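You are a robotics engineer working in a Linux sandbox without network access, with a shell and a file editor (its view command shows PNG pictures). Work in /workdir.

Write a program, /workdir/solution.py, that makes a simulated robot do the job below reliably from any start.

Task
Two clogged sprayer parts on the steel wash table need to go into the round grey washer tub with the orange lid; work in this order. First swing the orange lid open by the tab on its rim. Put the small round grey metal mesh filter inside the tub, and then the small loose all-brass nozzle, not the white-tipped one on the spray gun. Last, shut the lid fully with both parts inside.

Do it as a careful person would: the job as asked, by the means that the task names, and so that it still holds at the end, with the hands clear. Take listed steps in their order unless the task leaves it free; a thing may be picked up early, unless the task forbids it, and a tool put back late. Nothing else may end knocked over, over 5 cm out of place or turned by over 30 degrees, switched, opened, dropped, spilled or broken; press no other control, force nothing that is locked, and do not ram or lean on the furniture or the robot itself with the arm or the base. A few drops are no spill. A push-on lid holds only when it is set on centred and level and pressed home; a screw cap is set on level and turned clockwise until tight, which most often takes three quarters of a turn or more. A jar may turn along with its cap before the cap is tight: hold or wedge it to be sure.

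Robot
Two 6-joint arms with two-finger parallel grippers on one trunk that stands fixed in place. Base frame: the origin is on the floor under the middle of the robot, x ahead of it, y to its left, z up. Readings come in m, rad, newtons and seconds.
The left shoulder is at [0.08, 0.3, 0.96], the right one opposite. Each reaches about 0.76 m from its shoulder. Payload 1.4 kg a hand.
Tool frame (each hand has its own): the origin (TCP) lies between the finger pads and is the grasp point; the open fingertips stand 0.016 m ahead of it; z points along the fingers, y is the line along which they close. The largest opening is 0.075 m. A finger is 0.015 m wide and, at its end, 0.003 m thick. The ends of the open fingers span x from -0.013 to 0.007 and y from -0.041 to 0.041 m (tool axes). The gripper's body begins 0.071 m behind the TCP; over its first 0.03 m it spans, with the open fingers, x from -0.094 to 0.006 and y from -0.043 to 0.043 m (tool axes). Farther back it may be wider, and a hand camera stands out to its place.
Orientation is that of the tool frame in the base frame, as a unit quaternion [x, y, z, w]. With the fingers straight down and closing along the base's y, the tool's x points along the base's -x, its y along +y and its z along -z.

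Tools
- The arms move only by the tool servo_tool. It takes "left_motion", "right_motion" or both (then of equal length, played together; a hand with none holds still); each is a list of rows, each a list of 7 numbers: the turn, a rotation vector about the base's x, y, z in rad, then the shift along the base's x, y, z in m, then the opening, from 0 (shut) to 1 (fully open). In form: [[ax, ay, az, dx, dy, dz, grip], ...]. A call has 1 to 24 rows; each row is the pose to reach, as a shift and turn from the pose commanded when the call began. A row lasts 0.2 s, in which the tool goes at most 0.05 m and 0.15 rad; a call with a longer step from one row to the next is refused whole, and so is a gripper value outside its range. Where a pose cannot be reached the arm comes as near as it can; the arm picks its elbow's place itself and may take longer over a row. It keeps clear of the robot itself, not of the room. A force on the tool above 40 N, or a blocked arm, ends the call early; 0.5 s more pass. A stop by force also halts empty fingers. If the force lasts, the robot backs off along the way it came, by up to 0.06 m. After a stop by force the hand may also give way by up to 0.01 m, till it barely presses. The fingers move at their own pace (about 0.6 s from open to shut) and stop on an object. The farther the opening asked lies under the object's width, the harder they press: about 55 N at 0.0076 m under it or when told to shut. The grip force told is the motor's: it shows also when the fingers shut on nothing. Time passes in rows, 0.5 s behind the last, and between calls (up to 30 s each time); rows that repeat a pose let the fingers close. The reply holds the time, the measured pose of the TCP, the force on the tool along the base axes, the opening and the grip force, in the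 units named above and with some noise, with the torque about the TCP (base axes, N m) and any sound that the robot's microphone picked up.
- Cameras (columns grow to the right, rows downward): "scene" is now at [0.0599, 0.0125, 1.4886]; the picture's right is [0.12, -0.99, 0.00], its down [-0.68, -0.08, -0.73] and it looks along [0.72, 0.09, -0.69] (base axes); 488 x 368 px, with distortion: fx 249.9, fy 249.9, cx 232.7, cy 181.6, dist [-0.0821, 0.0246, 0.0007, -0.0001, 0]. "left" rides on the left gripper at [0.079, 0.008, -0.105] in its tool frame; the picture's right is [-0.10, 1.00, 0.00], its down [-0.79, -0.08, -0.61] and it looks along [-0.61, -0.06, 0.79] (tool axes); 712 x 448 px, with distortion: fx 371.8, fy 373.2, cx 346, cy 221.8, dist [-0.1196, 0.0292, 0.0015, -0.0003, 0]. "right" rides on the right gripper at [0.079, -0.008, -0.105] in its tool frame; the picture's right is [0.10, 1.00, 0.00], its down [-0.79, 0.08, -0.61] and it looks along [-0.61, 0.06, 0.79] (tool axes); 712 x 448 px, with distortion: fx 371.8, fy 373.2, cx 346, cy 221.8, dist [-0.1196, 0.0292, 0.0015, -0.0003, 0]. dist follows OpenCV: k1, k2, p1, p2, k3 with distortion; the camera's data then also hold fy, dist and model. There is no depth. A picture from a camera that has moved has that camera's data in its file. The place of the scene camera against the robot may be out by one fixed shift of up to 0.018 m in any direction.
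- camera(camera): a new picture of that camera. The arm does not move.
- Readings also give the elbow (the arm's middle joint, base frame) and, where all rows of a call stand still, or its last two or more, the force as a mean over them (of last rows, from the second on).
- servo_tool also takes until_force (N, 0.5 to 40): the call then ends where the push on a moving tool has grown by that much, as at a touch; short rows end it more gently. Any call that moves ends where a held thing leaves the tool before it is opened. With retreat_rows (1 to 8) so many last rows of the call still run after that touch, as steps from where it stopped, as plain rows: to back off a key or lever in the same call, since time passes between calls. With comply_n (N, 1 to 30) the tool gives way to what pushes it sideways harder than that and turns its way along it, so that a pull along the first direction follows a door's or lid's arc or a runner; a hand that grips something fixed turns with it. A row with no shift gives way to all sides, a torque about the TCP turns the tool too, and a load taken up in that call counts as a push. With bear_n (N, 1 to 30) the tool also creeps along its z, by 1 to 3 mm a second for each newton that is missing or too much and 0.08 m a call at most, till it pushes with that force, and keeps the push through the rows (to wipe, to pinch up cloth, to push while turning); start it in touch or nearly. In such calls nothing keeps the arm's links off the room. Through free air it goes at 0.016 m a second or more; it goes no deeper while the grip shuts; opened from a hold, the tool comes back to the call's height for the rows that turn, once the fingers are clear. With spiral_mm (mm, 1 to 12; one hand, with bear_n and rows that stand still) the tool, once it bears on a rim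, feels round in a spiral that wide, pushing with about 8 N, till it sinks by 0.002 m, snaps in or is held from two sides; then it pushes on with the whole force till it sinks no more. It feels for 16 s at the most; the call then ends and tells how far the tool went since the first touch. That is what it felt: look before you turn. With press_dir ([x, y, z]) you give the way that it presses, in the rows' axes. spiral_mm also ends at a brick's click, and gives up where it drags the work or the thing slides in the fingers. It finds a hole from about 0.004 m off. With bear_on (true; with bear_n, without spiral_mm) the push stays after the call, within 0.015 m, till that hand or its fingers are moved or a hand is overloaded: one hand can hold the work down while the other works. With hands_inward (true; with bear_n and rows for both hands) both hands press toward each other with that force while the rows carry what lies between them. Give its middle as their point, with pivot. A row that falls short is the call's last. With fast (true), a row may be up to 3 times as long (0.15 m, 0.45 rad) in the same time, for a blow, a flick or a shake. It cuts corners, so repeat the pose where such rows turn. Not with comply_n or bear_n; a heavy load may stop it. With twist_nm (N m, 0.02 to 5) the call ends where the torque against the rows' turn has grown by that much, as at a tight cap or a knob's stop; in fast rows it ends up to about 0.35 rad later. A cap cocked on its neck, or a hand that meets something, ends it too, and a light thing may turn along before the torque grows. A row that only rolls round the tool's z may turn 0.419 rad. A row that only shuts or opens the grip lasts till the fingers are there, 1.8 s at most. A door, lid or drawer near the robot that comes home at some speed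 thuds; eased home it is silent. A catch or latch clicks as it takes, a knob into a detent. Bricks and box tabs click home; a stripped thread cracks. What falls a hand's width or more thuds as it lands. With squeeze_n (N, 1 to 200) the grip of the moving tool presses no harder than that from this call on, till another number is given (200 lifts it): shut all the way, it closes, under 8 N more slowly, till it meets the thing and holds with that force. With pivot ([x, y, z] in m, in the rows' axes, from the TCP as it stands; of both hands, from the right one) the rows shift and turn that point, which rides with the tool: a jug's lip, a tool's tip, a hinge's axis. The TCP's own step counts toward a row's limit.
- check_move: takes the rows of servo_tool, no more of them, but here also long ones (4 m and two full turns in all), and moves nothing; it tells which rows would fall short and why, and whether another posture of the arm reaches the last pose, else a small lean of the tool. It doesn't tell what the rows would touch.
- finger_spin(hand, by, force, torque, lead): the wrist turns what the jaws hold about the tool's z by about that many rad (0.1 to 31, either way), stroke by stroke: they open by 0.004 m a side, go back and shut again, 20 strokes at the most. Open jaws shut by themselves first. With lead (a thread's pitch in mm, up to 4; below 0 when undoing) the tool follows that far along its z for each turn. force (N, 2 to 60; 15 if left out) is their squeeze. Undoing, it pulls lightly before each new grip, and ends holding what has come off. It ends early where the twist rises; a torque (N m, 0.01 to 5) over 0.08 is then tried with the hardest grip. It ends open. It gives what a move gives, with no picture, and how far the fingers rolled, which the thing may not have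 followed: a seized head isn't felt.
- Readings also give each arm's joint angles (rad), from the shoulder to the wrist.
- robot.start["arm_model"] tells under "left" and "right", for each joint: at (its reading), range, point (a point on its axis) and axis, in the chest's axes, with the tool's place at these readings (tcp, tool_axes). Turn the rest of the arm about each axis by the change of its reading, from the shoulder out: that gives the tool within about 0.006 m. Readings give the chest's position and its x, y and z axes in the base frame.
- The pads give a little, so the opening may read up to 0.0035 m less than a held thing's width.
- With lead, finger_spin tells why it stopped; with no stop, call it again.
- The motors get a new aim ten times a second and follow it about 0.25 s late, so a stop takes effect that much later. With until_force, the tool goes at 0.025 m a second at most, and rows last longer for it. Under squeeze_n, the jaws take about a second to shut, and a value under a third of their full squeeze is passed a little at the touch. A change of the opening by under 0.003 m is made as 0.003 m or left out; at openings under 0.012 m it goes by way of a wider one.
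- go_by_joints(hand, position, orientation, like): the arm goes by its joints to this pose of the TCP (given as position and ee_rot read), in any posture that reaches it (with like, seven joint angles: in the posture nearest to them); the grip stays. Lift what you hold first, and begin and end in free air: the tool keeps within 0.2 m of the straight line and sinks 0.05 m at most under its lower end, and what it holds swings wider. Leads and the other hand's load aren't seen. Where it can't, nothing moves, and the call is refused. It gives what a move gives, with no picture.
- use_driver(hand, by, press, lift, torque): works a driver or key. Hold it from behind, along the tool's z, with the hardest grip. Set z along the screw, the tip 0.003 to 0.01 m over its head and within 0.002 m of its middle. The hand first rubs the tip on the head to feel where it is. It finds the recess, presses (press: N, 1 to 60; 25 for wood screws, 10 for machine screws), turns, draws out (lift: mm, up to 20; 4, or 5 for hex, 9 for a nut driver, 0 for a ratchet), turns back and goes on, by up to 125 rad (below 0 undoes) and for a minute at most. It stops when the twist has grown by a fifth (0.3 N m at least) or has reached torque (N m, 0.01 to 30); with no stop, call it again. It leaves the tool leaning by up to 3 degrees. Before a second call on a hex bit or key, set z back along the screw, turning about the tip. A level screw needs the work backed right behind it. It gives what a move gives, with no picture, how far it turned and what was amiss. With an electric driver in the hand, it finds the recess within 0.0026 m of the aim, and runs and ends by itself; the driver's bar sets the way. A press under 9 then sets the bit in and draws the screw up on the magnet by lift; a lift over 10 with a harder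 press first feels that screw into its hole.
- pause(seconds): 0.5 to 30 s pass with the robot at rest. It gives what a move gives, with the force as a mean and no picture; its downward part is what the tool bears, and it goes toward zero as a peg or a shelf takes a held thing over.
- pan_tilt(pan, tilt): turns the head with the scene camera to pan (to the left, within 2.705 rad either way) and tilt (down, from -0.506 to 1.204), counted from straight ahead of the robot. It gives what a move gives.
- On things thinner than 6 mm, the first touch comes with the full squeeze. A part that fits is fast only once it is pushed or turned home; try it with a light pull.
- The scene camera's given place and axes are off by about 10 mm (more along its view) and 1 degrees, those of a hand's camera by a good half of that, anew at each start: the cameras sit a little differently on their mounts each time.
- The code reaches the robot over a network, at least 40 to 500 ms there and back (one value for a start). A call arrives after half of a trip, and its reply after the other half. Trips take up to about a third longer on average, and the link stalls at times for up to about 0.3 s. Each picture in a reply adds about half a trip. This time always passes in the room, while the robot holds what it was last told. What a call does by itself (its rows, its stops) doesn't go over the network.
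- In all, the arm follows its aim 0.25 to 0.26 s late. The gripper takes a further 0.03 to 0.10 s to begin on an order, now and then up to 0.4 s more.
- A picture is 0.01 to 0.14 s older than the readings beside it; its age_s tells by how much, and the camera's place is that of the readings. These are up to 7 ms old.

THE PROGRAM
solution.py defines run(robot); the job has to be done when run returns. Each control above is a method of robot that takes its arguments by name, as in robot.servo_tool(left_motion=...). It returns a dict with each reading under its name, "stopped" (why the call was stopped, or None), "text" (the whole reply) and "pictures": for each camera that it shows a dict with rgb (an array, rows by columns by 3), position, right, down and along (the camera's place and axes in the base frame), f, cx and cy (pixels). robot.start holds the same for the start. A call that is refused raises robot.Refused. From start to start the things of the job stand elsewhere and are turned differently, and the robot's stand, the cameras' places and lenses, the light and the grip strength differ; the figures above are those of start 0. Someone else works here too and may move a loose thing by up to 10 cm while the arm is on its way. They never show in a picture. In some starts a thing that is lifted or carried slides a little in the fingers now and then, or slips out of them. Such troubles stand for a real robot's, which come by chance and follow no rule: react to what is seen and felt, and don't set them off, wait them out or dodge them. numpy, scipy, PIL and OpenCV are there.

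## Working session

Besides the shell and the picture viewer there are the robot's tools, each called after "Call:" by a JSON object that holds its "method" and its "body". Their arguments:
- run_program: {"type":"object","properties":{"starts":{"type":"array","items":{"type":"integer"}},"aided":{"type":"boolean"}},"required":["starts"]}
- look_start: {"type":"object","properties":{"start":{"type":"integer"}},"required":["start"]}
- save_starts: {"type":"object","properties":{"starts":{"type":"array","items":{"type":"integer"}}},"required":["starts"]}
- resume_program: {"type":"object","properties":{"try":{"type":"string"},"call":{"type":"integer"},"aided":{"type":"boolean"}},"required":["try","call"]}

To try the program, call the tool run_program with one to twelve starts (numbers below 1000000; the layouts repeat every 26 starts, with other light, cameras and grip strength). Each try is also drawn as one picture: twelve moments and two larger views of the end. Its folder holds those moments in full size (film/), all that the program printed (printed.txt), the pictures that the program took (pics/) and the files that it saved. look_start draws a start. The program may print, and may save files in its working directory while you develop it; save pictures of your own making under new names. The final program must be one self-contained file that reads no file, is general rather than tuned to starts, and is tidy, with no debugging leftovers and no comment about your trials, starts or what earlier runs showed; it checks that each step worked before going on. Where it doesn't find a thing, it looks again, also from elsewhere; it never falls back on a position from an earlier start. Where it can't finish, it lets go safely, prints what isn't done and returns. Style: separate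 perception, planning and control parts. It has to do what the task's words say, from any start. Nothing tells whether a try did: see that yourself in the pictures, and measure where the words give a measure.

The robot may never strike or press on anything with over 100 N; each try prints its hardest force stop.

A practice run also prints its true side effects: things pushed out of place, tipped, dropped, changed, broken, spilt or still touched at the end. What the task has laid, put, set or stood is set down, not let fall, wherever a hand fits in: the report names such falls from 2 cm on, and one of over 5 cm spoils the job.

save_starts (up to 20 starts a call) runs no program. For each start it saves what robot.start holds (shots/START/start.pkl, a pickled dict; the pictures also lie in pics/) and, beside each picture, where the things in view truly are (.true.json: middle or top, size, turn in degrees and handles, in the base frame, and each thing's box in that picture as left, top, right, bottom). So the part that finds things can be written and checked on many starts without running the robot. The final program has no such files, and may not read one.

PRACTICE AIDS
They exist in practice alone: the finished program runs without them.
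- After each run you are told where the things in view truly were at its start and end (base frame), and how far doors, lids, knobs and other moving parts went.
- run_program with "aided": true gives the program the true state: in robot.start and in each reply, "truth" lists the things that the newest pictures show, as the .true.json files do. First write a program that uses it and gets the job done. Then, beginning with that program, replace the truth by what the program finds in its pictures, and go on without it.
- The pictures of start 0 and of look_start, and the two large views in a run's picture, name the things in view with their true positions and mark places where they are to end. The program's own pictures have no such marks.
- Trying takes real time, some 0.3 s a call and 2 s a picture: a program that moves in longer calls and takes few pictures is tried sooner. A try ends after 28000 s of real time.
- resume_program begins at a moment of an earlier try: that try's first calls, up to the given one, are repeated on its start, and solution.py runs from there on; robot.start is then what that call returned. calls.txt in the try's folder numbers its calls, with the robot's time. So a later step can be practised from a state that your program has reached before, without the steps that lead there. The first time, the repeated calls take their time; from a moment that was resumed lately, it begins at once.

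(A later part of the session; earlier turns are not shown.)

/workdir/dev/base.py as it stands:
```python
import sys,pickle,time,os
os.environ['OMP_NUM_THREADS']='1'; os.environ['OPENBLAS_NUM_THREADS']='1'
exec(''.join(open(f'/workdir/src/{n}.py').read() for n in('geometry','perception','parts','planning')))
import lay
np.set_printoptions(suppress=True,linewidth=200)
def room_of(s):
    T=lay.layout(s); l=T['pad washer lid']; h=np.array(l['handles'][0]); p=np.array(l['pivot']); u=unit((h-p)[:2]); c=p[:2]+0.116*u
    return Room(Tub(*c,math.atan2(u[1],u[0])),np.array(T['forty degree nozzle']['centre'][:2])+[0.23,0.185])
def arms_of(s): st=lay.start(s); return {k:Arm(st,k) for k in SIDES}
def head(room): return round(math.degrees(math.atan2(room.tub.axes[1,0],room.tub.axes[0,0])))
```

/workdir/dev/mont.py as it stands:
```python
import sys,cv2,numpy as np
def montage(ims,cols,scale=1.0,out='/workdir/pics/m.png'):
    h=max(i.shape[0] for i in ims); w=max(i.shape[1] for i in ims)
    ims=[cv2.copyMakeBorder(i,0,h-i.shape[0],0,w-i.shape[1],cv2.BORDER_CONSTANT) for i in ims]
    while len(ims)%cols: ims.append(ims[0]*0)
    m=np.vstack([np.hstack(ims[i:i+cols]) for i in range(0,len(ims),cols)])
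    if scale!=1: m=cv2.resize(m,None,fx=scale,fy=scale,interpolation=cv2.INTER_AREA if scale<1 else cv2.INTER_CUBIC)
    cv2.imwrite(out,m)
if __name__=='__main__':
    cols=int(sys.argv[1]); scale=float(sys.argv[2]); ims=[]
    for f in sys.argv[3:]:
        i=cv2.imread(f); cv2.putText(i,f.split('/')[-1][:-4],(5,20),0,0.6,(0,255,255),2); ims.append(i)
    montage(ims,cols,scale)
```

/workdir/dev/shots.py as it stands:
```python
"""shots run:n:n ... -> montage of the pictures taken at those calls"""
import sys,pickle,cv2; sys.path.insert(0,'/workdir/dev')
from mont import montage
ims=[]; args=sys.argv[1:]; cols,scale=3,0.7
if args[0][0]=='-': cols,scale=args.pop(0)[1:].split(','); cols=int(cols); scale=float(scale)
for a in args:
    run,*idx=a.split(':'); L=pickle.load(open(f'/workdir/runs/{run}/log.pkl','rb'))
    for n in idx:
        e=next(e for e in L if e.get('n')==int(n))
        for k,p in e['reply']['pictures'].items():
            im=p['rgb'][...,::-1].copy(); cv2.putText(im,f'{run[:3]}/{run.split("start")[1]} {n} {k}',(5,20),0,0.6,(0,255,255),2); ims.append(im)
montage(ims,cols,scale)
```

Call:
{"method": "run_program", "body": {"starts": [8,2,1,5,9,11,12,13], "aided": true}}

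```text
start 8: the program ran to its end; ended at 400 s after 193 calls; force stops 0; side effects: none; picture: runs/016_start8/film.png
truly, at the start (base frame, m): pad washer lid middle [0.498, 0.161, 0.917], turned to -0.0 degrees (shut 0.0, open 95.0); foam cannon mesh filter middle [0.48, -0.088, 0.808], turned 75.0 degrees; pad washer middle [0.491, 0.161, 0.855], turned 89.0 degrees; clogged brass nozzle middle [0.523, 0.336, 0.817], turned 96.0 degrees; wash sponge middle [0.45, -0.33, 0.817]; pad washer crank middle [0.494, 0.198, 0.945], turned to -0.0 degrees (shut 0.0, open 360.0); spray gun trigger middle [0.534, -0.468, 0.816], turned to -0.0 degrees (shut 0.0, open 18.0); air blow gun middle [0.55, 0.452, 0.812], turned 61.0 degrees; spray gun middle [0.527, -0.345, 0.816], turned 86.0 degrees; forty degree nozzle middle [0.59, -0.135, 0.816], turned 90.0 degrees
truly, at the end (base frame, m): pad washer lid middle [0.463, 0.282, 1.035], turned to 92.3 degrees (shut 0.0, open 95.0); foam cannon mesh filter middle [0.51, 0.006, 0.808], turned 74.0 degrees; pad washer middle [0.496, 0.165, 0.855], turned 16.0 degrees; pad washer crank middle [0.491, 0.319, 1.029], turned to -0.6 degrees (shut 0.0, open 360.0); sprung scrubbing wheel middle [0.484, 0.207, 1.033], slid to -0.0 (shut 0.0, open 0.024); wash sponge middle [0.45, -0.33, 0.817]; air blow gun middle [0.55, 0.452, 0.812], turned 61.0 degrees; air blow gun trigger middle [0.512, 0.445, 0.812], turned to -0.0 degrees (shut 0.0, open 18.0); spray gun trigger middle [0.534, -0.468, 0.816], turned to -0.0 degrees (shut 0.0, open 18.0); spray gun middle [0.527, -0.345, 0.816], turned 86.0 degrees; forty degree nozzle middle [0.59, -0.135, 0.816], turned 90.0 degrees
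truly, parts that move: pad washer lid turns from 0 (shut) to 95 (open) degrees: -0 at the start, -0 to 92.3 on the way, 92.3 at the end; pad washer crank turns from 0 (shut) to 360 (open) degrees: -0 at the start, -1.1 to -0 on the way, -0.6 at the end; spray gun trigger turns from 0 (shut) to 18 (open) degrees: -0 at the start, -0 to -0 on the way, -0 at the end; air blow gun trigger turns from 0 (shut) to 18 (open) degrees: -0 at the start, -0 to -0 on the way, -0 at the end; foamer vent button slides from 0 (shut) to 3 (open) mm: -0 at the start, -0 to -0 on the way, -0 at the end; foamer pump slides from 0 (shut) to 55 (open) mm: -0 at the start, -0 to -0 on the way, -0 at the end; foamer thumb trigger slides from 0 (shut) to 3 (open) mm: -0 at the start, -0 to -0 on the way, -0 at the end; sprung scrubbing wheel slides from 0 (shut) to 24 (open) mm: -0 at the start, -0 to -0 on the way, -0 at the end
setback: the mesh filter is not where it was
setback: the mesh filter is not where it was
setback: the mesh filter is not where it was
setback: the mesh filter is not where it was
setback: the mesh filter is not where it was
setback: the mesh filter is not where it was
setback: the mesh filter is not where it was
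setback: the mesh filter is not where it was
setback: the mesh filter is not where it was
Not done: put the mesh filter into the tub; put the brass nozzle into the tub; shut the lid; leave the tub as it stood (the mesh filter is not where it was).

start 2: the program ran to its end; ended at 400 s after 274 calls; force stops 0; side effects: none; picture: runs/016_start2/film.png
truly, at the start (base frame, m): pad washer lid middle [0.517, 0.054, 0.917], turned to -0.0 degrees (shut 0.0, open 95.0); foam cannon mesh filter middle [0.416, -0.148, 0.808], turned 48.0 degrees; pad washer middle [0.51, 0.054, 0.855], turned 87.0 degrees; clogged brass nozzle middle [0.448, 0.209, 0.817], turned 73.0 degrees; wash sponge middle [0.45, -0.38, 0.817]; air blow gun middle [0.55, 0.402, 0.812], turned 61.0 degrees; air blow gun trigger middle [0.512, 0.395, 0.812], turned to -0.0 degrees (shut 0.0, open 18.0); forty degree nozzle middle [0.59, -0.185, 0.816], turned 90.0 degrees; pad washer crank middle [0.514, 0.091, 0.945], turned to -0.0 degrees (shut 0.0, open 360.0); spray gun trigger middle [0.534, -0.518, 0.816], turned to -0.0 degrees (shut 0.0, open 18.0); spray gun middle [0.527, -0.395, 0.816], turned 86.0 degrees; microfiber towel middle [0.825, 0.34, 0.803], its own corners [[0.911, 0.253, 0.801], [0.912, 0.26, 0.803], [0.907, 0.259, 0.804], [0.903, 0.257, 0.806]], 27% lying open
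truly, at the end (base frame, m): pad washer lid middle [0.516, 0.049, 0.917], turned to 0.1 degrees (shut 0.0, open 95.0); pad washer middle [0.508, 0.05, 0.855], turned 85.0 degrees; wash sponge middle [0.45, -0.38, 0.817]; air blow gun middle [0.55, 0.402, 0.812], turned 61.0 degrees; air blow gun trigger middle [0.512, 0.395, 0.812], turned to -0.0 degrees (shut 0.0, open 18.0); spray gun trigger middle [0.534, -0.518, 0.816], turned to -0.0 degrees (shut 0.0, open 18.0); spray gun middle [0.527, -0.395, 0.816], turned 86.0 degrees; pad washer crank middle [0.513, 0.086, 0.946], turned to 0.7 degrees (shut 0.0, open 360.0); forty degree nozzle middle [0.59, -0.185, 0.816], turned 90.0 degrees; blower trigger middle [0.85, -0.445, 0.971], slid to -0.0 (shut 0.0, open 0.003)
truly, parts that move: pad washer lid turns from 0 (shut) to 95 (open) degrees: -0 at the start, -0 to 91.2 on the way, 0.1 at the end; air blow gun trigger turns from 0 (shut) to 18 (open) degrees: -0 at the start, -0 to -0 on the way, -0 at the end; pad washer crank turns from 0 (shut) to 360 (open) degrees: -0 at the start, -1 to 1.3 on the way, 0.7 at the end; spray gun trigger turns from 0 (shut) to 18 (open) degrees: -0 at the start, -0 to -0 on the way, -0 at the end; blower trigger slides from 0 (shut) to 3 (open) mm: -0 at the start, -0 to -0 on the way, -0 at the end; foamer vent button slides from 0 (shut) to 3 (open) mm: -0 at the start, -0 to -0 on the way, -0 at the end; foamer pump slides from 0 (shut) to 55 (open) mm: -0 at the start, -0 to -0 on the way, -0 at the end; foamer thumb trigger slides from 0 (shut) to 3 (open) mm: -0 at the start, -0 to -0 on the way, -0 at the end
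setback: the mesh filter is not where it was
setback: the lid was in the way of the brass nozzle
Done: both parts are in the tub and the lid is shut.

start 1: the program ran to its end; ended at 665 s after 346 calls; force stops 0; side effects: none; picture: runs/016_start1/film.png
truly, at the start (base frame, m): pad washer lid middle [0.528, 0.068, 0.917], turned to -0.0 degrees (shut 0.0, open 95.0); foam cannon mesh filter middle [0.435, -0.124, 0.808], turned -81.0 degrees; pad washer middle [0.521, 0.066, 0.855], turned 105.0 degrees; clogged brass nozzle middle [0.469, 0.264, 0.817], turned 89.0 degrees; wash sponge middle [0.45, -0.38, 0.817]; air blow gun middle [0.55, 0.402, 0.812], turned 61.0 degrees; air blow gun trigger middle [0.512, 0.395, 0.812], turned to -0.0 degrees (shut 0.0, open 18.0); pad washer crank middle [0.513, 0.102, 0.945], turned to -0.0 degrees (shut 0.0, open 360.0); forty degree nozzle middle [0.59, -0.185, 0.816], turned 90.0 degrees; spray gun trigger middle [0.534, -0.518, 0.816], turned to -0.0 degrees (shut 0.0, open 18.0); spray gun middle [0.527, -0.395, 0.816], turned 86.0 degrees; microfiber towel middle [0.825, 0.34, 0.803], its own corners [[0.911, 0.253, 0.801], [0.912, 0.26, 0.803], [0.907, 0.259, 0.804], [0.903, 0.257, 0.806]], 27% lying open
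truly, at the end (base frame, m): pad washer lid middle [0.509, 0.187, 1.035], turned to 91.2 degrees (shut 0.0, open 95.0); pad washer middle [0.53, 0.07, 0.855], turned 10.0 degrees; pad washer crank middle [0.54, 0.221, 1.029], turned to 0.3 degrees (shut 0.0, open 360.0); wash sponge middle [0.45, -0.38, 0.817]; air blow gun middle [0.55, 0.402, 0.812], turned 61.0 degrees; air blow gun trigger middle [0.512, 0.395, 0.812], turned to -0.0 degrees (shut 0.0, open 18.0); sprung scrubbing wheel middle [0.523, 0.11, 1.032], slid to -0.0 (shut 0.0, open 0.024); spray gun trigger middle [0.534, -0.518, 0.816], turned to -0.0 degrees (shut 0.0, open 18.0); spray gun middle [0.527, -0.395, 0.816], turned 86.0 degrees; forty degree nozzle middle [0.59, -0.185, 0.816], turned 90.0 degrees
truly, parts that move: pad washer lid turns from 0 (shut) to 95 (open) degrees: -0 at the start, -0 to 91.2 on the way, 91.2 at the end; air blow gun trigger turns from 0 (shut) to 18 (open) degrees: -0 at the start, -0 to -0 on the way, -0 at the end; pad washer crank turns from 0 (shut) to 360 (open) degrees: -0 at the start, -0.2 to 0.3 on the way, 0.3 at the end; spray gun trigger turns from 0 (shut) to 18 (open) degrees: -0 at the start, -0 to -0 on the way, -0 at the end; foamer vent button slides from 0 (shut) to 3 (open) mm: -0 at the start, -0 to -0 on the way, -0 at the end; foamer pump slides from 0 (shut) to 55 (open) mm: -0 at the start, -0 to -0 on the way, -0 at the end; foamer thumb trigger slides from 0 (shut) to 3 (open) mm: -0 at the start, -0 to -0 on the way, -0 at the end; sprung scrubbing wheel slides from 0 (shut) to 24 (open) mm: -0 at the start, -0 to -0 on the way, -0 at the end
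setback: the mesh filter wasn't found
setback: the mesh filter is not where it was
setback: the mesh filter is not where it was
setback: the mesh filter is not where it was
setback: the mesh filter is not where it was
setback: the mesh filter is not where it was
setback: the mesh filter is not where it was
setback: the mesh filter is not where it was
setback: the mesh filter is not where it was
Not done: put the mesh filter into the tub; put the brass nozzle into the tub; shut the lid; leave the tub as it stood (the mesh filter is not where it was).

start 5: the program ran to its end; ended at 209 s after 145 calls; force stops 0; side effects: none; picture: runs/016_start5/film.png
truly, at the start (base frame, m): pad washer lid middle [0.484, 0.026, 0.917], turned to -0.0 degrees (shut 0.0, open 95.0); foam cannon mesh filter middle [0.389, -0.271, 0.808], turned 177.0 degrees; pad washer middle [0.484, 0.019, 0.855], turned -177.0 degrees; clogged brass nozzle middle [0.438, 0.261, 0.817], turned -57.0 degrees; wash sponge middle [0.45, -0.38, 0.817]; air blow gun middle [0.55, 0.402, 0.812], turned 61.0 degrees; forty degree nozzle middle [0.59, -0.185, 0.816], turned 90.0 degrees; spray gun trigger middle [0.534, -0.518, 0.816], turned to -0.0 degrees (shut 0.0, open 18.0); spray gun middle [0.527, -0.395, 0.816], turned 86.0 degrees; pad washer crank middle [0.447, 0.019, 0.945], turned to -0.0 degrees (shut 0.0, open 360.0); microfiber towel middle [0.825, 0.34, 0.803], its own corners [[0.911, 0.253, 0.801], [0.912, 0.26, 0.803], [0.907, 0.259, 0.804], [0.903, 0.257, 0.806]], 27% lying open
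truly, at the end (base frame, m): pad washer lid middle [0.483, 0.026, 0.917], turned to 0.0 degrees (shut 0.0, open 95.0); foam cannon mesh filter middle [0.467, 0.048, 0.82], turned -170.0 degrees; pad washer middle [0.484, 0.018, 0.855], turned -177.0 degrees; clogged brass nozzle middle [0.456, -0.003, 0.829], turned -8.0 degrees; wash sponge middle [0.45, -0.38, 0.817]; air blow gun middle [0.55, 0.402, 0.812], turned 61.0 degrees; air blow gun trigger middle [0.512, 0.395, 0.812], turned to -0.0 degrees (shut 0.0, open 18.0); spray gun trigger middle [0.534, -0.518, 0.816], turned to -0.0 degrees (shut 0.0, open 18.0); spray gun middle [0.527, -0.395, 0.816], turned 86.0 degrees; pad washer crank middle [0.447, 0.019, 0.945], turned to -0.5 degrees (shut 0.0, open 360.0); forty degree nozzle middle [0.59, -0.185, 0.816], turned 90.0 degrees; sprung scrubbing wheel middle [0.484, 0.021, 0.856], slid to 0.0169 (shut 0.0, open 0.024); blower trigger middle [0.85, -0.445, 0.971], slid to -0.0 (shut 0.0, open 0.003)
truly, parts that move: pad washer lid turns from 0 (shut) to 95 (open) degrees: -0 at the start, -0 to 91.4 on the way, 0 at the end; spray gun trigger turns from 0 (shut) to 18 (open) degrees: -0 at the start, -0 to -0 on the way, -0 at the end; pad washer crank turns from 0 (shut) to 360 (open) degrees: -0 at the start, -1.3 to -0 on the way, -0.5 at the end; air blow gun trigger turns from 0 (shut) to 18 (open) degrees: -0 at the start, -0 to -0 on the way, -0 at the end; foamer vent button slides from 0 (shut) to 3 (open) mm: -0 at the start, -0 to -0 on the way, -0 at the end; foamer pump slides from 0 (shut) to 55 (open) mm: -0 at the start, -0 to -0 on the way, -0 at the end; foamer thumb trigger slides from 0 (shut) to 3 (open) mm: -0 at the start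, -0 to -0 on the way, -0 at the end; sprung scrubbing wheel slides from 0 (shut) to 24 (open) mm: -0 at the start, -0 to 16.9 on the way, 16.9 at the end
Done: both parts are in the tub and the lid is shut.

start 9: the program ran to its end; ended at 561 s after 261 calls; force stops 1, the hardest at 40 N; side effects: none; picture: runs/016_start9/film.png
truly, at the start (base frame, m): pad washer lid middle [0.609, -0.008, 0.917], turned to -0.0 degrees (shut 0.0, open 95.0); foam cannon mesh filter middle [0.45, -0.243, 0.808], turned -71.0 degrees; pad washer middle [0.607, -0.001, 0.855], turned 12.0 degrees; clogged brass nozzle middle [0.597, 0.264, 0.817], turned -92.0 degrees; wash sponge middle [0.5, -0.38, 0.817]; air blow gun middle [0.6, 0.402, 0.812], turned 61.0 degrees; forty degree nozzle middle [0.64, -0.185, 0.816], turned 90.0 degrees; spray gun trigger middle [0.584, -0.518, 0.816], turned to -0.0 degrees (shut 0.0, open 18.0); spray gun middle [0.577, -0.395, 0.816], turned 86.0 degrees; pad washer crank middle [0.644, 0.005, 0.945], turned to -0.0 degrees (shut 0.0, open 360.0)
truly, at the end (base frame, m): pad washer lid middle [0.609, -0.008, 0.917], turned to -0.0 degrees (shut 0.0, open 95.0); pad washer middle [0.608, 0.0, 0.855], turned 13.0 degrees; wash sponge middle [0.5, -0.38, 0.817]; air blow gun middle [0.6, 0.402, 0.812], turned 61.0 degrees; air blow gun trigger middle [0.562, 0.395, 0.812], turned to -0.0 degrees (shut 0.0, open 18.0); spray gun trigger middle [0.584, -0.518, 0.816], turned to -0.0 degrees (shut 0.0, open 18.0); spray gun middle [0.577, -0.395, 0.816], turned 86.0 degrees; forty degree nozzle middle [0.64, -0.185, 0.816], turned 90.0 degrees
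truly, parts that move: pad washer lid turns from 0 (shut) to 95 (open) degrees: -0 at the start, -0 to 91.4 on the way, -0 at the end; spray gun trigger turns from 0 (shut) to 18 (open) degrees: -0 at the start, -0 to -0 on the way, -0 at the end; pad washer crank turns from 0 (shut) to 360 (open) degrees: -0 at the start, -0 to 1.1 on the way, 0.8 at the end; air blow gun trigger turns from 0 (shut) to 18 (open) degrees: -0 at the start, -0 to -0 on the way, -0 at the end; foamer pump slides from 0 (shut) to 55 (open) mm: -0 at the start, -0 to -0 on the way, -0 at the end; foamer vent button slides from 0 (shut) to 3 (open) mm: -0 at the start, -0 to -0 on the way, -0 at the end; foamer thumb trigger slides from 0 (shut) to 3 (open) mm: -0 at the start, -0 to -0 on the way, -0 at the end; blower trigger slides from 0 (shut) to 3 (open) mm: -0 at the start, -0 to -0 on the way, -0 at the end
setback: the brass nozzle wasn't found
setback: the brass nozzle wasn't found
Done: both parts are in the tub and the lid is shut.

start 11: the program ran to its end; ended at 334 s after 209 calls; force stops 0; side effects: none; picture: runs/016_start11/film.png
truly, at the start (base frame, m): pad washer lid middle [0.58, -0.028, 0.917], turned to -0.0 degrees (shut 0.0, open 95.0); foam cannon mesh filter middle [0.412, -0.171, 0.808], turned 99.0 degrees; pad washer middle [0.579, -0.035, 0.855], turned 170.0 degrees; clogged brass nozzle middle [0.472, 0.149, 0.817], turned -131.0 degrees; air blow gun middle [0.55, 0.352, 0.812], turned 61.0 degrees; air blow gun trigger middle [0.512, 0.345, 0.812], turned to -0.0 degrees (shut 0.0, open 18.0); wash sponge middle [0.45, -0.43, 0.817]; forty degree nozzle middle [0.59, -0.235, 0.816], turned 90.0 degrees; spray gun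 trigger middle [0.534, -0.568, 0.816], turned to -0.0 degrees (shut 0.0, open 18.0); pad washer crank middle [0.543, -0.027, 0.945], turned to -0.0 degrees (shut 0.0, open 360.0); spray gun middle [0.527, -0.445, 0.816], turned 86.0 degrees; microfiber towel middle [0.825, 0.29, 0.803], its own corners [[0.911, 0.203, 0.801], [0.912, 0.21, 0.803], [0.907, 0.209, 0.804], [0.903, 0.207, 0.806]], 27% lying open
truly, at the end (base frame, m): pad washer lid middle [0.58, -0.029, 0.917], turned to 0.0 degrees (shut 0.0, open 95.0); foam cannon mesh filter middle [0.577, 0.0, 0.82], turned 97.0 degrees; pad washer middle [0.578, -0.036, 0.855], turned 170.0 degrees; clogged brass nozzle middle [0.553, -0.058, 0.829], turned -120.0 degrees; wash sponge middle [0.45, -0.43, 0.817]; air blow gun middle [0.55, 0.352, 0.812], turned 61.0 degrees; air blow gun trigger middle [0.512, 0.345, 0.812], turned to -0.0 degrees (shut 0.0, open 18.0); spray gun trigger middle [0.534, -0.568, 0.816], turned to -0.0 degrees (shut 0.0, open 18.0); spray gun middle [0.527, -0.445, 0.816], turned 86.0 degrees; forty degree nozzle middle [0.59, -0.235, 0.816], turned 90.0 degrees; pad washer crank middle [0.543, -0.028, 0.945], turned to 0.5 degrees (shut 0.0, open 360.0)
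truly, parts that move: pad washer lid turns from 0 (shut) to 95 (open) degrees: -0 at the start, -0 to 91.5 on the way, 0 at the end; air blow gun trigger turns from 0 (shut) to 18 (open) degrees: -0 at the start, -0 to -0 on the way, -0 at the end; spray gun trigger turns from 0 (shut) to 18 (open) degrees: -0 at the start, -0 to -0 on the way, -0 at the end; pad washer crank turns from 0 (shut) to 360 (open) degrees: -0 at the start, -0.7 to 0.9 on the way, 0.5 at the end; foamer vent button slides from 0 (shut) to 3 (open) mm: -0 at the start, -0 to -0 on the way, -0 at the end; foamer pump slides from 0 (shut) to 55 (open) mm: -0 at the start, -0 to -0 on the way, -0 at the end; foamer thumb trigger slides from 0 (shut) to 3 (open) mm: -0 at the start, -0 to -0 on the way, -0 at the end; sprung scrubbing wheel slides from 0 (shut) to 24 (open) mm: -0 at the start, -0 to 16.9 on the way, 16.9 at the end
setback: the lid was in the way of the mesh filter
Done: both parts are in the tub and the lid is shut.

start 12: the program ran to its end; ended at 444 s after 271 calls; force stops 0; side effects: none; picture: runs/016_start12/film.png
truly, at the start (base frame, m): pad washer lid middle [0.549, -0.021, 0.917], turned to -0.0 degrees (shut 0.0, open 95.0); foam cannon mesh filter middle [0.446, -0.228, 0.808], turned 79.0 degrees; pad washer middle [0.542, -0.021, 0.855], turned 90.0 degrees; wash sponge middle [0.5, -0.38, 0.817]; air blow gun middle [0.6, 0.402, 0.812], turned 61.0 degrees; air blow gun trigger middle [0.562, 0.395, 0.812], turned to -0.0 degrees (shut 0.0, open 18.0); forty degree nozzle middle [0.64, -0.185, 0.816], turned 90.0 degrees; spray gun trigger middle [0.584, -0.518, 0.816], turned to -0.0 degrees (shut 0.0, open 18.0); spray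 gun middle [0.577, -0.395, 0.816], turned 86.0 degrees; pad washer crank middle [0.544, 0.016, 0.945], turned to -0.0 degrees (shut 0.0, open 360.0)
truly, at the end (base frame, m): pad washer lid middle [0.542, -0.02, 0.917], turned to 0.0 degrees (shut 0.0, open 95.0); foam cannon mesh filter middle [0.568, -0.013, 0.82], turned -4.0 degrees; pad washer middle [0.535, -0.02, 0.855], turned 91.0 degrees; clogged brass nozzle middle [0.504, 0.001, 0.829], turned -118.0 degrees; wash sponge middle [0.5, -0.38, 0.817]; air blow gun middle [0.6, 0.402, 0.812], turned 61.0 degrees; air blow gun trigger middle [0.562, 0.395, 0.812], turned to -0.0 degrees (shut 0.0, open 18.0); spray gun trigger middle [0.584, -0.518, 0.816], turned to -0.0 degrees (shut 0.0, open 18.0); spray gun middle [0.577, -0.395, 0.816], turned 86.0 degrees; forty degree nozzle middle [0.64, -0.185, 0.816], turned 90.0 degrees; pad washer crank middle [0.535, 0.016, 0.945], turned to 2.0 degrees (shut 0.0, open 360.0)
truly, parts that move: pad washer lid turns from 0 (shut) to 95 (open) degrees: -0 at the start, -0 to 92.3 on the way, 0 at the end; air blow gun trigger turns from 0 (shut) to 18 (open) degrees: -0 at the start, -0 to -0 on the way, -0 at the end; spray gun trigger turns from 0 (shut) to 18 (open) degrees: -0 at the start, -0 to -0 on the way, -0 at the end; pad washer crank turns from 0 (shut) to 360 (open) degrees: -0 at the start, -0 to 2.4 on the way, 2 at the end; foamer vent button slides from 0 (shut) to 3 (open) mm: -0 at the start, -0 to -0 on the way, -0 at the end; foamer pump slides from 0 (shut) to 55 (open) mm: -0 at the start, -0 to -0 on the way, -0 at the end; foamer thumb trigger slides from 0 (shut) to 3 (open) mm: -0 at the start, -0 to -0 on the way, -0 at the end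; sprung scrubbing wheel slides from 0 (shut) to 24 (open) mm: -0 at the start, -0 to 16.9 on the way, 16.8 at the end
setback: the lid was in the way of the mesh filter
Done: both parts are in the tub and the lid is shut.

start 13: the program ran to its end; ended at 212 s after 150 calls; force stops 0; side effects: none; picture: runs/016_start13/film.png
truly, at the start (base frame, m): pad washer lid middle [0.549, -0.012, 0.917], turned to -0.0 degrees (shut 0.0, open 95.0); foam cannon mesh filter middle [0.37, -0.126, 0.808], turned 42.0 degrees; pad washer middle [0.549, -0.005, 0.855], turned 0.0 degrees; clogged brass nozzle middle [0.342, 0.228, 0.817], turned 179.0 degrees; air blow gun middle [0.5, 0.352, 0.812], turned 61.0 degrees; air blow gun trigger middle [0.462, 0.345, 0.812], turned to -0.0 degrees (shut 0.0, open 18.0); wash sponge middle [0.4, -0.43, 0.817]; forty degree nozzle middle [0.54, -0.235, 0.816], turned 90.0 degrees; spray gun trigger middle [0.484, -0.568, 0.816], turned to -0.0 degrees (shut 0.0, open 18.0); spray gun middle [0.477, -0.445, 0.816], turned 86.0 degrees; pad washer crank middle [0.586, -0.007, 0.945], turned to -0.0 degrees (shut 0.0, open 360.0); microfiber towel middle [0.775, 0.29, 0.803], its own corners [[0.861, 0.203, 0.801], [0.862, 0.21, 0.803], [0.857, 0.209, 0.804], [0.853, 0.207, 0.806]], 27% lying open; pump foamer middle [0.762, -0.05, 0.907], turned -90.0 degrees
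truly, at the end (base frame, m): pad washer lid middle [0.549, -0.012, 0.917], turned to -0.0 degrees (shut 0.0, open 95.0); pad washer middle [0.549, -0.005, 0.855], turned 0.0 degrees; wash sponge middle [0.4, -0.43, 0.817]; air blow gun trigger middle [0.462, 0.345, 0.812], turned to -0.0 degrees (shut 0.0, open 18.0); air blow gun middle [0.5, 0.352, 0.812], turned 61.0 degrees; spray gun trigger middle [0.484, -0.568, 0.816], turned to -0.0 degrees (shut 0.0, open 18.0); spray gun middle [0.477, -0.445, 0.816], turned 86.0 degrees; forty degree nozzle middle [0.54, -0.235, 0.816], turned 90.0 degrees; blower trigger middle [0.8, -0.495, 0.971], slid to -0.0 (shut 0.0, open 0.003); fifteen degree nozzle middle [0.855, -0.43, 1.075], turned 90.0 degrees; twenty-five degree nozzle middle [0.855, -0.5, 1.075], turned 90.0 degrees; pad washer crank middle [0.585, -0.007, 0.945], turned to 1.1 degrees (shut 0.0, open 360.0)
truly, parts that move: pad washer lid turns from 0 (shut) to 95 (open) degrees: -0 at the start, -0 to 90.8 on the way, -0 at the end; air blow gun trigger turns from 0 (shut) to 18 (open) degrees: -0 at the start, -0 to -0 on the way, -0 at the end; spray gun trigger turns from 0 (shut) to 18 (open) degrees: -0 at the start, -0 to -0 on the way, -0 at the end; pad washer crank turns from 0 (shut) to 360 (open) degrees: -0 at the start, -0 to 1.6 on the way, 1.1 at the end; blower trigger slides from 0 (shut) to 3 (open) mm: -0 at the start, -0 to -0 on the way, -0 at the end; foamer pump slides from 0 (shut) to 55 (open) mm: -0 at the start, -0 to -0 on the way, -0 at the end; foamer thumb trigger slides from 0 (shut) to 3 (open) mm: -0 at the start, -0 to -0 on the way, -0 at the end; foamer vent button slides from 0 (shut) to 3 (open) mm: -0 at the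 start, -0 to -0 on the way, -0 at the end
Done: both parts are in the tub and the lid is shut.
```

```bash
cd /workdir && for s in 8 1; do echo == $s; grep -E "look|MOVED|SETBACK|transfer" runs/016_start$s/notes.txt | cut -c1-200 | head -32; done; echo == 9;  grep -E "look b|MOVED|SETBACK|transfer" runs/016_start9/notes.txt | cut -c1-170 | head -50; grep MOVED runs/016_*/notes.txt | grep -v "from tub 0.0" | cut -c1-200
```

```text
== 8
 86 look m scene 0.47 [ 0.6   -0.424  0.808] | 0.43 [ 0.613 -0.402  0.808] | 0.40 [0.694 0.266 0.808] next 0.43 size/floor [950.8 949.7] err [ 119.7 -335.5   -0. ] tilt 0 (1s)
 89 look m right 0.30 [ 0.593 -0.421  0.804] next 0.29 size/floor [300.4 274.4] err [ 113.4 -332.8   -3.9] tilt 0 (0s)
 92 look m right 0.30 [ 0.492 -0.527  0.804] next 0.22 size/floor [345.6 317.5] err [  12.1 -439.5   -4.3] tilt 0 (0s)
 95 look m right 0.64 [ 0.484 -0.087  0.809] size/floor [295.7 303.3] err [4.3 1.  1.2] tilt 0 (0s)
 95 plan_transfer right cost 0.0 up [-0.41  0.   -0.91] y [-0.48  0.88  0.  ] clutter 0 (1s)
 98 look m right 0.71 [ 0.485 -0.089  0.81 ] size/floor [199.6 205.6] err [ 5.2 -0.6  2.5] tilt 0 (0s)
100 MOVED foam cannon mesh filter [0.48, -0.088, 0.808] -> [0.498, -0.031, 0.808] tilt 0 from tub 0.193
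101 MOVED foam cannon mesh filter [0.498, -0.031, 0.808] -> [0.51, 0.006, 0.808] tilt 0 from tub 0.157
103 look m right 0.06 [ 0.475 -0.071  0.805] size/floor [166.8 161.5] err [-34.9 -76.8  -2.6] tilt 0 (0s)
103 SETBACK the mesh filter is not where it was
109 look m right 0.22 [ 0.384 -0.218  0.805] size/floor [311.9 290.5] err [-126.1 -223.7   -3.2] tilt 0 (0s)
111 look m scene 0.48 [ 0.6   -0.424  0.808] | 0.47 [0.525 0.011 0.808] | 0.42 [ 0.612 -0.402  0.808] next 0.47 size/floor [951.2 950.2] err [  89.5 -430.    -0. ] tilt 0 (1s)
114 look m right 0.27 [ 0.593 -0.421  0.805] next 0.24 size/floor [293. 274.] err [  83.2 -427.2   -3. ] tilt 0 (1s)
118 look m left 0.77 [0.52  0.009 0.812] size/floor [261.5 280.8] err [10.5  3.3  3.5] tilt 0 (1s)
118 plan_transfer left cost 5.7 up [-0.34  0.   -0.94] y [0.97 0.25 0.  ] clutter 319 (2s)
118 plan_transfer right cost 4.8 up [-0.59  0.   -0.81] y [-1.    0.09  0.  ] clutter 319 (3s)
121 look m left  (0s)
121 SETBACK the mesh filter is not where it was
128 look m left 0.75 [0.52  0.009 0.812] next 0.24 size/floor [259.6 280.4] err [10.5  3.5  3.9] tilt 0 (0s)
128 plan_transfer left cost 5.9 up [-0.34  0.   -0.94] y [0.97 0.25 0.  ] clutter 317 (1s)
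128 plan_transfer right cost 4.7 up [-0.59  0.   -0.81] y [-1.    0.02  0.  ] clutter 317 (4s)
131 look m left  (0s)
131 SETBACK the mesh filter is not where it was
138 look m left 0.75 [0.521 0.01  0.812] size/floor [260.7 281.6] err [10.5  3.9  3.8] tilt 0 (1s)
138 plan_transfer left cost 6.0 up [-0.34  0.   -0.94] y [0.97 0.25 0.  ] clutter 319 (2s)
138 plan_transfer right cost 4.7 up [-0.59  0.   -0.81] y [-1.    0.02  0.  ] clutter 319 (4s)
141 look m left  (0s)
141 SETBACK the mesh filter is not where it was
148 look m left 0.76 [0.52  0.01  0.812] size/floor [262.2 283.3] err [10.1  3.7  3.8] tilt 0 (1s)
148 plan_transfer left cost 5.9 up [-0.34  0.   -0.94] y [0.97 0.25 0.  ] clutter 328 (2s)
148 plan_transfer right cost 4.7 up [-0.59  0.   -0.81] y [-1.    0.09  0.  ] clutter 328 (5s)
151 look m left  (0s)
== 1
 87 look m scene 0.54 [ 0.611 -0.458  0.808] | 0.48 [0.791 0.22  0.808] | 0.40 [ 0.861 -0.059  0.808] next 0.48 size/floor [967.5 969. ] err [ 175.7 -334.5    0. ] tilt 0 (1s)
 90 look m right 0.28 [ 0.595 -0.479  0.805] next 0.21 size/floor [295.8 274.6] err [ 159.6 -355.    -3.5] tilt 0 (0s)
 93 look m right 0.36 [ 0.442 -0.126  0.806] size/floor [304.7 287.3] err [ 7.  -2.  -2.4] tilt 0 (0s)
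 97 look m left 0.17 [0.5   0.379 0.809] next 0.14 size/floor [301.2 309.4] err [ 65.3 503.2   1.1] tilt 0 (0s)
101 look m right 0.26 [ 0.592 -0.477  0.804] size/floor [381.5 341.7] (0s)
105 look m left 0.31 [0.494 0.534 0.808] next 0.27 size/floor [319.3 322.3] (0s)
109 look m right 0.19 [ 0.596 -0.244  0.808] next 0.14 size/floor [277.9 275.6] (0s)
113 look m left 0.19 [0.6   0.185 0.811] next 0.18 size/floor [259.1 273.9] (1s)
117 look m right 0.31 [ 0.38  -0.409  0.808] next 0.26 size/floor [284.5 286.5] (1s)
121 look m left 0.28 [0.381 0.393 0.813] next 0.26 size/floor [265.8 290. ] (0s)
125 look m left 0.20 [0.569 0.008 0.82 ] next 0.18 size/floor [316.  316.3] err [134.2 131.6  12. ] tilt 0 (0s)
129 look m right 0.29 [0.493 0.005 0.813] next 0.23 size/floor [271.7 243. ] err [ 58.2 129.    4.5] tilt 0 (0s)
129 SETBACK the mesh filter wasn't found
132 look m scene 0.60 [0.744 0.128 0.808] | 0.54 [ 0.611 -0.46   0.808] | 0.49 [0.754 0.051 0.808] next 0.54 size/floor [961.5 958.5] err [309.1 252.   -0. ] tilt 0 (1s)
135 look m right 0.35L [ 0.608 -0.48   0.82 ] next 0.30 size/floor [250.8 272.7] err [ 173.1 -356.1   11.6] tilt 0 (2s)
138 look m right 0.34 [ 0.443 -0.126  0.807] size/floor [291.7 287.2] err [ 7.7 -1.6 -0.7] tilt 0 (2s)
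142 look m left 0.37L [0.5   0.372 0.815] size/floor [297.1 299.7] err [ 64.8 496.3   7.2] tilt 0 (3s)
146 look m right 0.20 [ 0.609 -0.48   0.811] size/floor [337.3 356.8] (2s)
150 look m left 0.39L [0.499 0.373 0.814] size/floor [282.  278.5] (2s)
154 look m right 0.38L [ 0.602 -0.245  0.81 ] next 0.28 size/floor [293.7 269.2] (2s)
158 look m left 0.28L [0.617 0.168 0.818] next 0.24 size/floor [268.6 282.9] (3s)
162 look m right 0.51L [ 0.526 -0.572  0.821] next 0.43 size/floor [263.8 291.8] (3s)
162 plan_transfer right cost 1.9 up [-0.41  0.   -0.91] y [-0.01  1.    0.  ] clutter 688 (2s)
165 look m right 0.43L [ 0.53  -0.576  0.816] size/floor [202.1 206.1] (0s)
170 look m right 0.22L [ 0.548 -0.561  0.815] size/floor [174.  173.4] (0s)
170 SETBACK the mesh filter is not where it was
176 look m right 0.52L [ 0.537 -0.574  0.821] next 0.34 size/floor [246.2 272.6] err [ 101.7 -450.2   12.7] tilt 0 (3s)
176 plan_transfer right cost 1.6 up [-0.47  0.   -0.88] y [-0.01  1.    0.  ] clutter 623 (1s)
179 look m right 0.43L [ 0.53  -0.576  0.817] size/floor [191.5 195.8] err [  94.8 -452.3    8.8] tilt 0 (0s)
187 look m right 0.22L [ 0.541 -0.56   0.812] size/floor [170.3 164.9] err [ 105.9 -435.6    4.4] tilt 0 (0s)
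187 SETBACK the mesh filter is not where it was
193 look m right 0.48L [ 0.491 -0.573  0.813] next 0.45 size/floor [274.9 264.8] (3s)
== 9
 64 plan_transfer right cost 0.5 up [ 0.  0. -1.] y [0.06 1.   0.  ] clutter 672 (1s)
 86 MOVED foam cannon mesh filter [0.605, 0.01, 0.86] -> [0.604, 0.021, 0.836] tilt 31 from tub 0.025
 88 MOVED foam cannon mesh filter [0.604, 0.022, 0.836] -> [0.616, 0.031, 0.82] tilt 0 from tub 0.035
 94 look b scene 0.76 [0.591 0.268 0.817] | 0.56 [ 0.638 -0.218  0.817] | 0.28 [0.501 0.481 0.817] next 0.56 size/floor [903.9 904.2] err [-6.5  3.7  0. ] tilt 0 (1s)
 97 look b left 0.66 [0.589 0.265 0.818] next 0.00 size/floor [262.9 270. ] err [-8.1  1.5  0.9] tilt 0 (0s)
 97 plan_transfer left cost 0.4 up [-0.47  0.   -0.88] y [-0.01  1.    0.  ] clutter 218 (1s)
100 look b left 0.67 [0.592 0.264 0.817] size/floor [214.2 213.3] err [-5.   0.1 -0.3] tilt 0 (0s)
105 look b left 0.68 [0.594 0.263 0.816] size/floor [171.7 169.6] err [-2.6 -1.3 -0.8] tilt 0 (0s)
119 MOVED clogged brass nozzle [0.598, -0.042, 0.888] -> [0.608, -0.034, 0.854] tilt 13 from tub 0.031
121 MOVED clogged brass nozzle [0.608, -0.034, 0.853] -> [0.623, -0.073, 0.823] tilt 99 from tub 0.071
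125 look b left 0.00L [ 0.545 -0.103  0.816] size/floor [248.4 220.4] (2s)
129 look b right 0.00 [ 0.501 -0.05   0.821] next 0.00 size/floor [233.6 207.6] (1s)
131 look b scene 0.55 [ 0.638 -0.218  0.817] | 0.32 [0.503 0.481 0.817] | 0.10 [ 0.526 -0.333  0.817] next 0.32 size/floor [922.2 923.3] (1s)
134 look b right 0.22 [ 0.625 -0.22   0.815] next 0.00 size/floor [269.9 257.9] (3s)
137 look b right 0.49 [ 0.609 -0.059  0.825] next 0.00 size/floor [284.4 257.8] err [-13.6  13.7   1.9] tilt 99 (2s)
140 look b right 0.00 [0.54  0.012 0.827] next -0.27 size/floor [358.5 321.5] (3s)
143 look b right 0.28 [ 0.631 -0.211  0.813] next 0.00 size/floor [321.1 289.1] (4s)
147 look b left 0.00 [0.469 0.114 0.813] next 0.00 size/floor [308.8 278.6] (4s)
151 look b right 0.00 [ 0.47  -0.485  0.813] next 0.00 size/floor [305.8 276. ] (4s)
155 look b left 0.00 [0.582 0.32  0.815] next 0.00 size/floor [338.8 305.3] (4s)
158 look b left 0.31 [0.505 0.483 0.816] size/floor [281.2 273.3] (5s)
162 look b right 0.33L [ 0.628 -0.218  0.809] size/floor [273.2 255.5] (3s)
166 look b left 0.00 [0.478 0.095 0.811] next 0.00 size/floor [331.4 297.2] (5s)
170 look b right 0.18 [ 0.491 -0.579  0.818] next 0.00 size/floor [256.6 260.7] (4s)
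174 look b left 0.33 [0.503 0.479 0.816] next 0.00 size/floor [285.2 272.4] (3s)
174 SETBACK the brass nozzle wasn't found
179 look b right 0.00 [ 0.501 -0.056  0.821] next 0.00 size/floor [233.7 207.8] (2s)
181 look b scene 0.55 [ 0.638 -0.219  0.817] | 0.28 [0.503 0.481 0.817] | 0.12 [ 0.527 -0.335  0.817] next 0.28 size/floor [923.3 924.5] (1s)
184 look b right 0.20 [ 0.624 -0.22   0.817] next 0.00 size/floor [257.5 257.8] (3s)
187 look b right 0.49 [ 0.61  -0.059  0.825] next 0.00 size/floor [289.9 259.8] err [-12.9  13.5   1.6] tilt 99 (2s)
190 look b right 0.00 [0.541 0.008 0.826] next 0.00 size/floor [354.  316.8] (1s)
193 look b right 0.27 [ 0.631 -0.211  0.814] next 0.00 size/floor [315.4 291.7] (3s)
197 look b left 0.00 [0.469 0.114 0.813] next 0.00 size/floor [309.4 279.1] (3s)
201 look b right 0.00 [ 0.43  -0.485  0.812] next 0.00 size/floor [305.3 275. ] (3s)
205 look b left 0.00 [0.423 0.202 0.814] size/floor [358.  319.2] (3s)
209 look b right 0.37L [ 0.628 -0.218  0.809] size/floor [281.1 260.8] (3s)
213 look b left 0.00 [0.478 0.094 0.811] next 0.00 size/floor [330.  295.8] (3s)
217 look b right 0.21 [ 0.49  -0.579  0.816] next 0.00 size/floor [264.2 259.4] (3s)
221 look b left 0.33 [0.504 0.479 0.816] next 0.00 size/floor [284.5 271.9] (3s)
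221 SETBACK the brass nozzle wasn't found
226 look b right 0.00 [ 0.502 -0.056  0.821] next 0.00 size/floor [236.5 210.4] err [-121.5   17.    -2. ] tilt 99 (1s)
228 look b scene 0.57 [ 0.638 -0.219  0.817] | 0.32 [0.502 0.482 0.817] | 0.06 [ 0.475 -0.425  0.817] next 0.32 size/floor [924.2 925. ] err [  14.7 -145.6   -6. ] tilt 9
231 look b right 0.21 [ 0.625 -0.221  0.816] next 0.00 size/floor [264.5 257.7] (3s)
234 look b right 0.55L [ 0.611 -0.07   0.829] size/floor [239.3 265. ] err [-12.    2.6   5.7] tilt 99 (2s)
runs/016_start2/notes.txt: 94 MOVED foam cannon mesh filter [0.416, -0.148, 0.808] -> [0.48, -0.166, 0.808] tilt 0 from tub 0.228
runs/016_start2/notes.txt: 95 MOVED foam cannon mesh filter [0.48, -0.166, 0.808] -> [0.495, -0.171, 0.808] tilt 0 from tub 0.231
runs/016_start8/notes.txt:100 MOVED foam cannon mesh filter [0.48, -0.088, 0.808] -> [0.498, -0.031, 0.808] tilt 0 from tub 0.193
runs/016_start8/notes.txt:101 MOVED foam cannon mesh filter [0.498, -0.031, 0.808] -> [0.51, 0.006, 0.808] tilt 0 from tub 0.157
```

```bash
cd /workdir && python3 dev/shots.py -3,0.62 016_start1:93:138 016_start8:121 016_start9:125:129:137 && cat dev/t_looks.py
```

```text
"""re-runs the part search on logged pictures: true-positive and best false-positive scores, and colours"""
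from base import *
import glob
def entries(pat):
    for f in sorted(glob.glob(f'/workdir/runs/{pat}/log.pkl')):
        n=0
        for e in pickle.load(open(f,'rb')):
            n=e.get('n',n)
            if e['name']=='part': e['at']='%s:%d'%(f.split('/')[-2],n); yield e
def colours(F,s):
    rim,nr=F.silhouette(s.middle,s.stance); c=F.camera.pixels(s.middle); reach=max(1.3,.08*F.size(s.middle))
    g=lambda p: np.array([np.median(sample(cv2.GaussianBlur(F.layers[...,k],(0,0),1),p)) for k in range(3)])
    a,b=g(c+0.4*rim),g(c+rim+2.2*reach*nr); return np.r_[a[0]-b[0],a[1:],b[1:]].round(2)
if __name__=='__main__':
  for e in entries(sys.argv[1]):
    part=FILTER if 'filter' in e['part'] else NOZZLE
    if e['cam']=='scene' or (len(sys.argv)>2 and part.name[0]!=sys.argv[2]): continue
    F=PartFinder(Camera(e['picture'],e['place'],e['axes']),part,e['blockers'],e['floor']); tub=Tub(*e['belief'][:3]); ang=e['belief'][3]
    cells=cells_round(e['middle'],0.25 if e['floor']==TABLE else 0.075)
    if e['floor']==TABLE: cells=cells[np.hypot(*(cells-tub.middle[:2]).T)>0.1]
    out=[]
    for st in (part.stances[:1],part.stances[1:]):
        r=F.search(cells,st,lambda p,eye:tub.hides(p,eye,ang)); t=np.array(e['true']['centre']) if e['true'] else np.zeros(3)
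        tp=[s for s in r if np.linalg.norm(s.middle-t)<0.025]; fp=[s for s in r if s not in tp]
        out.append(('T %.2f %s'%(tp[0].score,colours(F,tp[0]) if len(st)==1 else '') if tp else 'T -')+(' F %.2f %s'%(fp[0].score,fp[0].middle[:2].round(2) if fp[0].score>0.35 else '') if fp else ''))
    print(e['at'],part.name[0],'tub' if e['floor']>TABLE else '',*out,flush=True)
```

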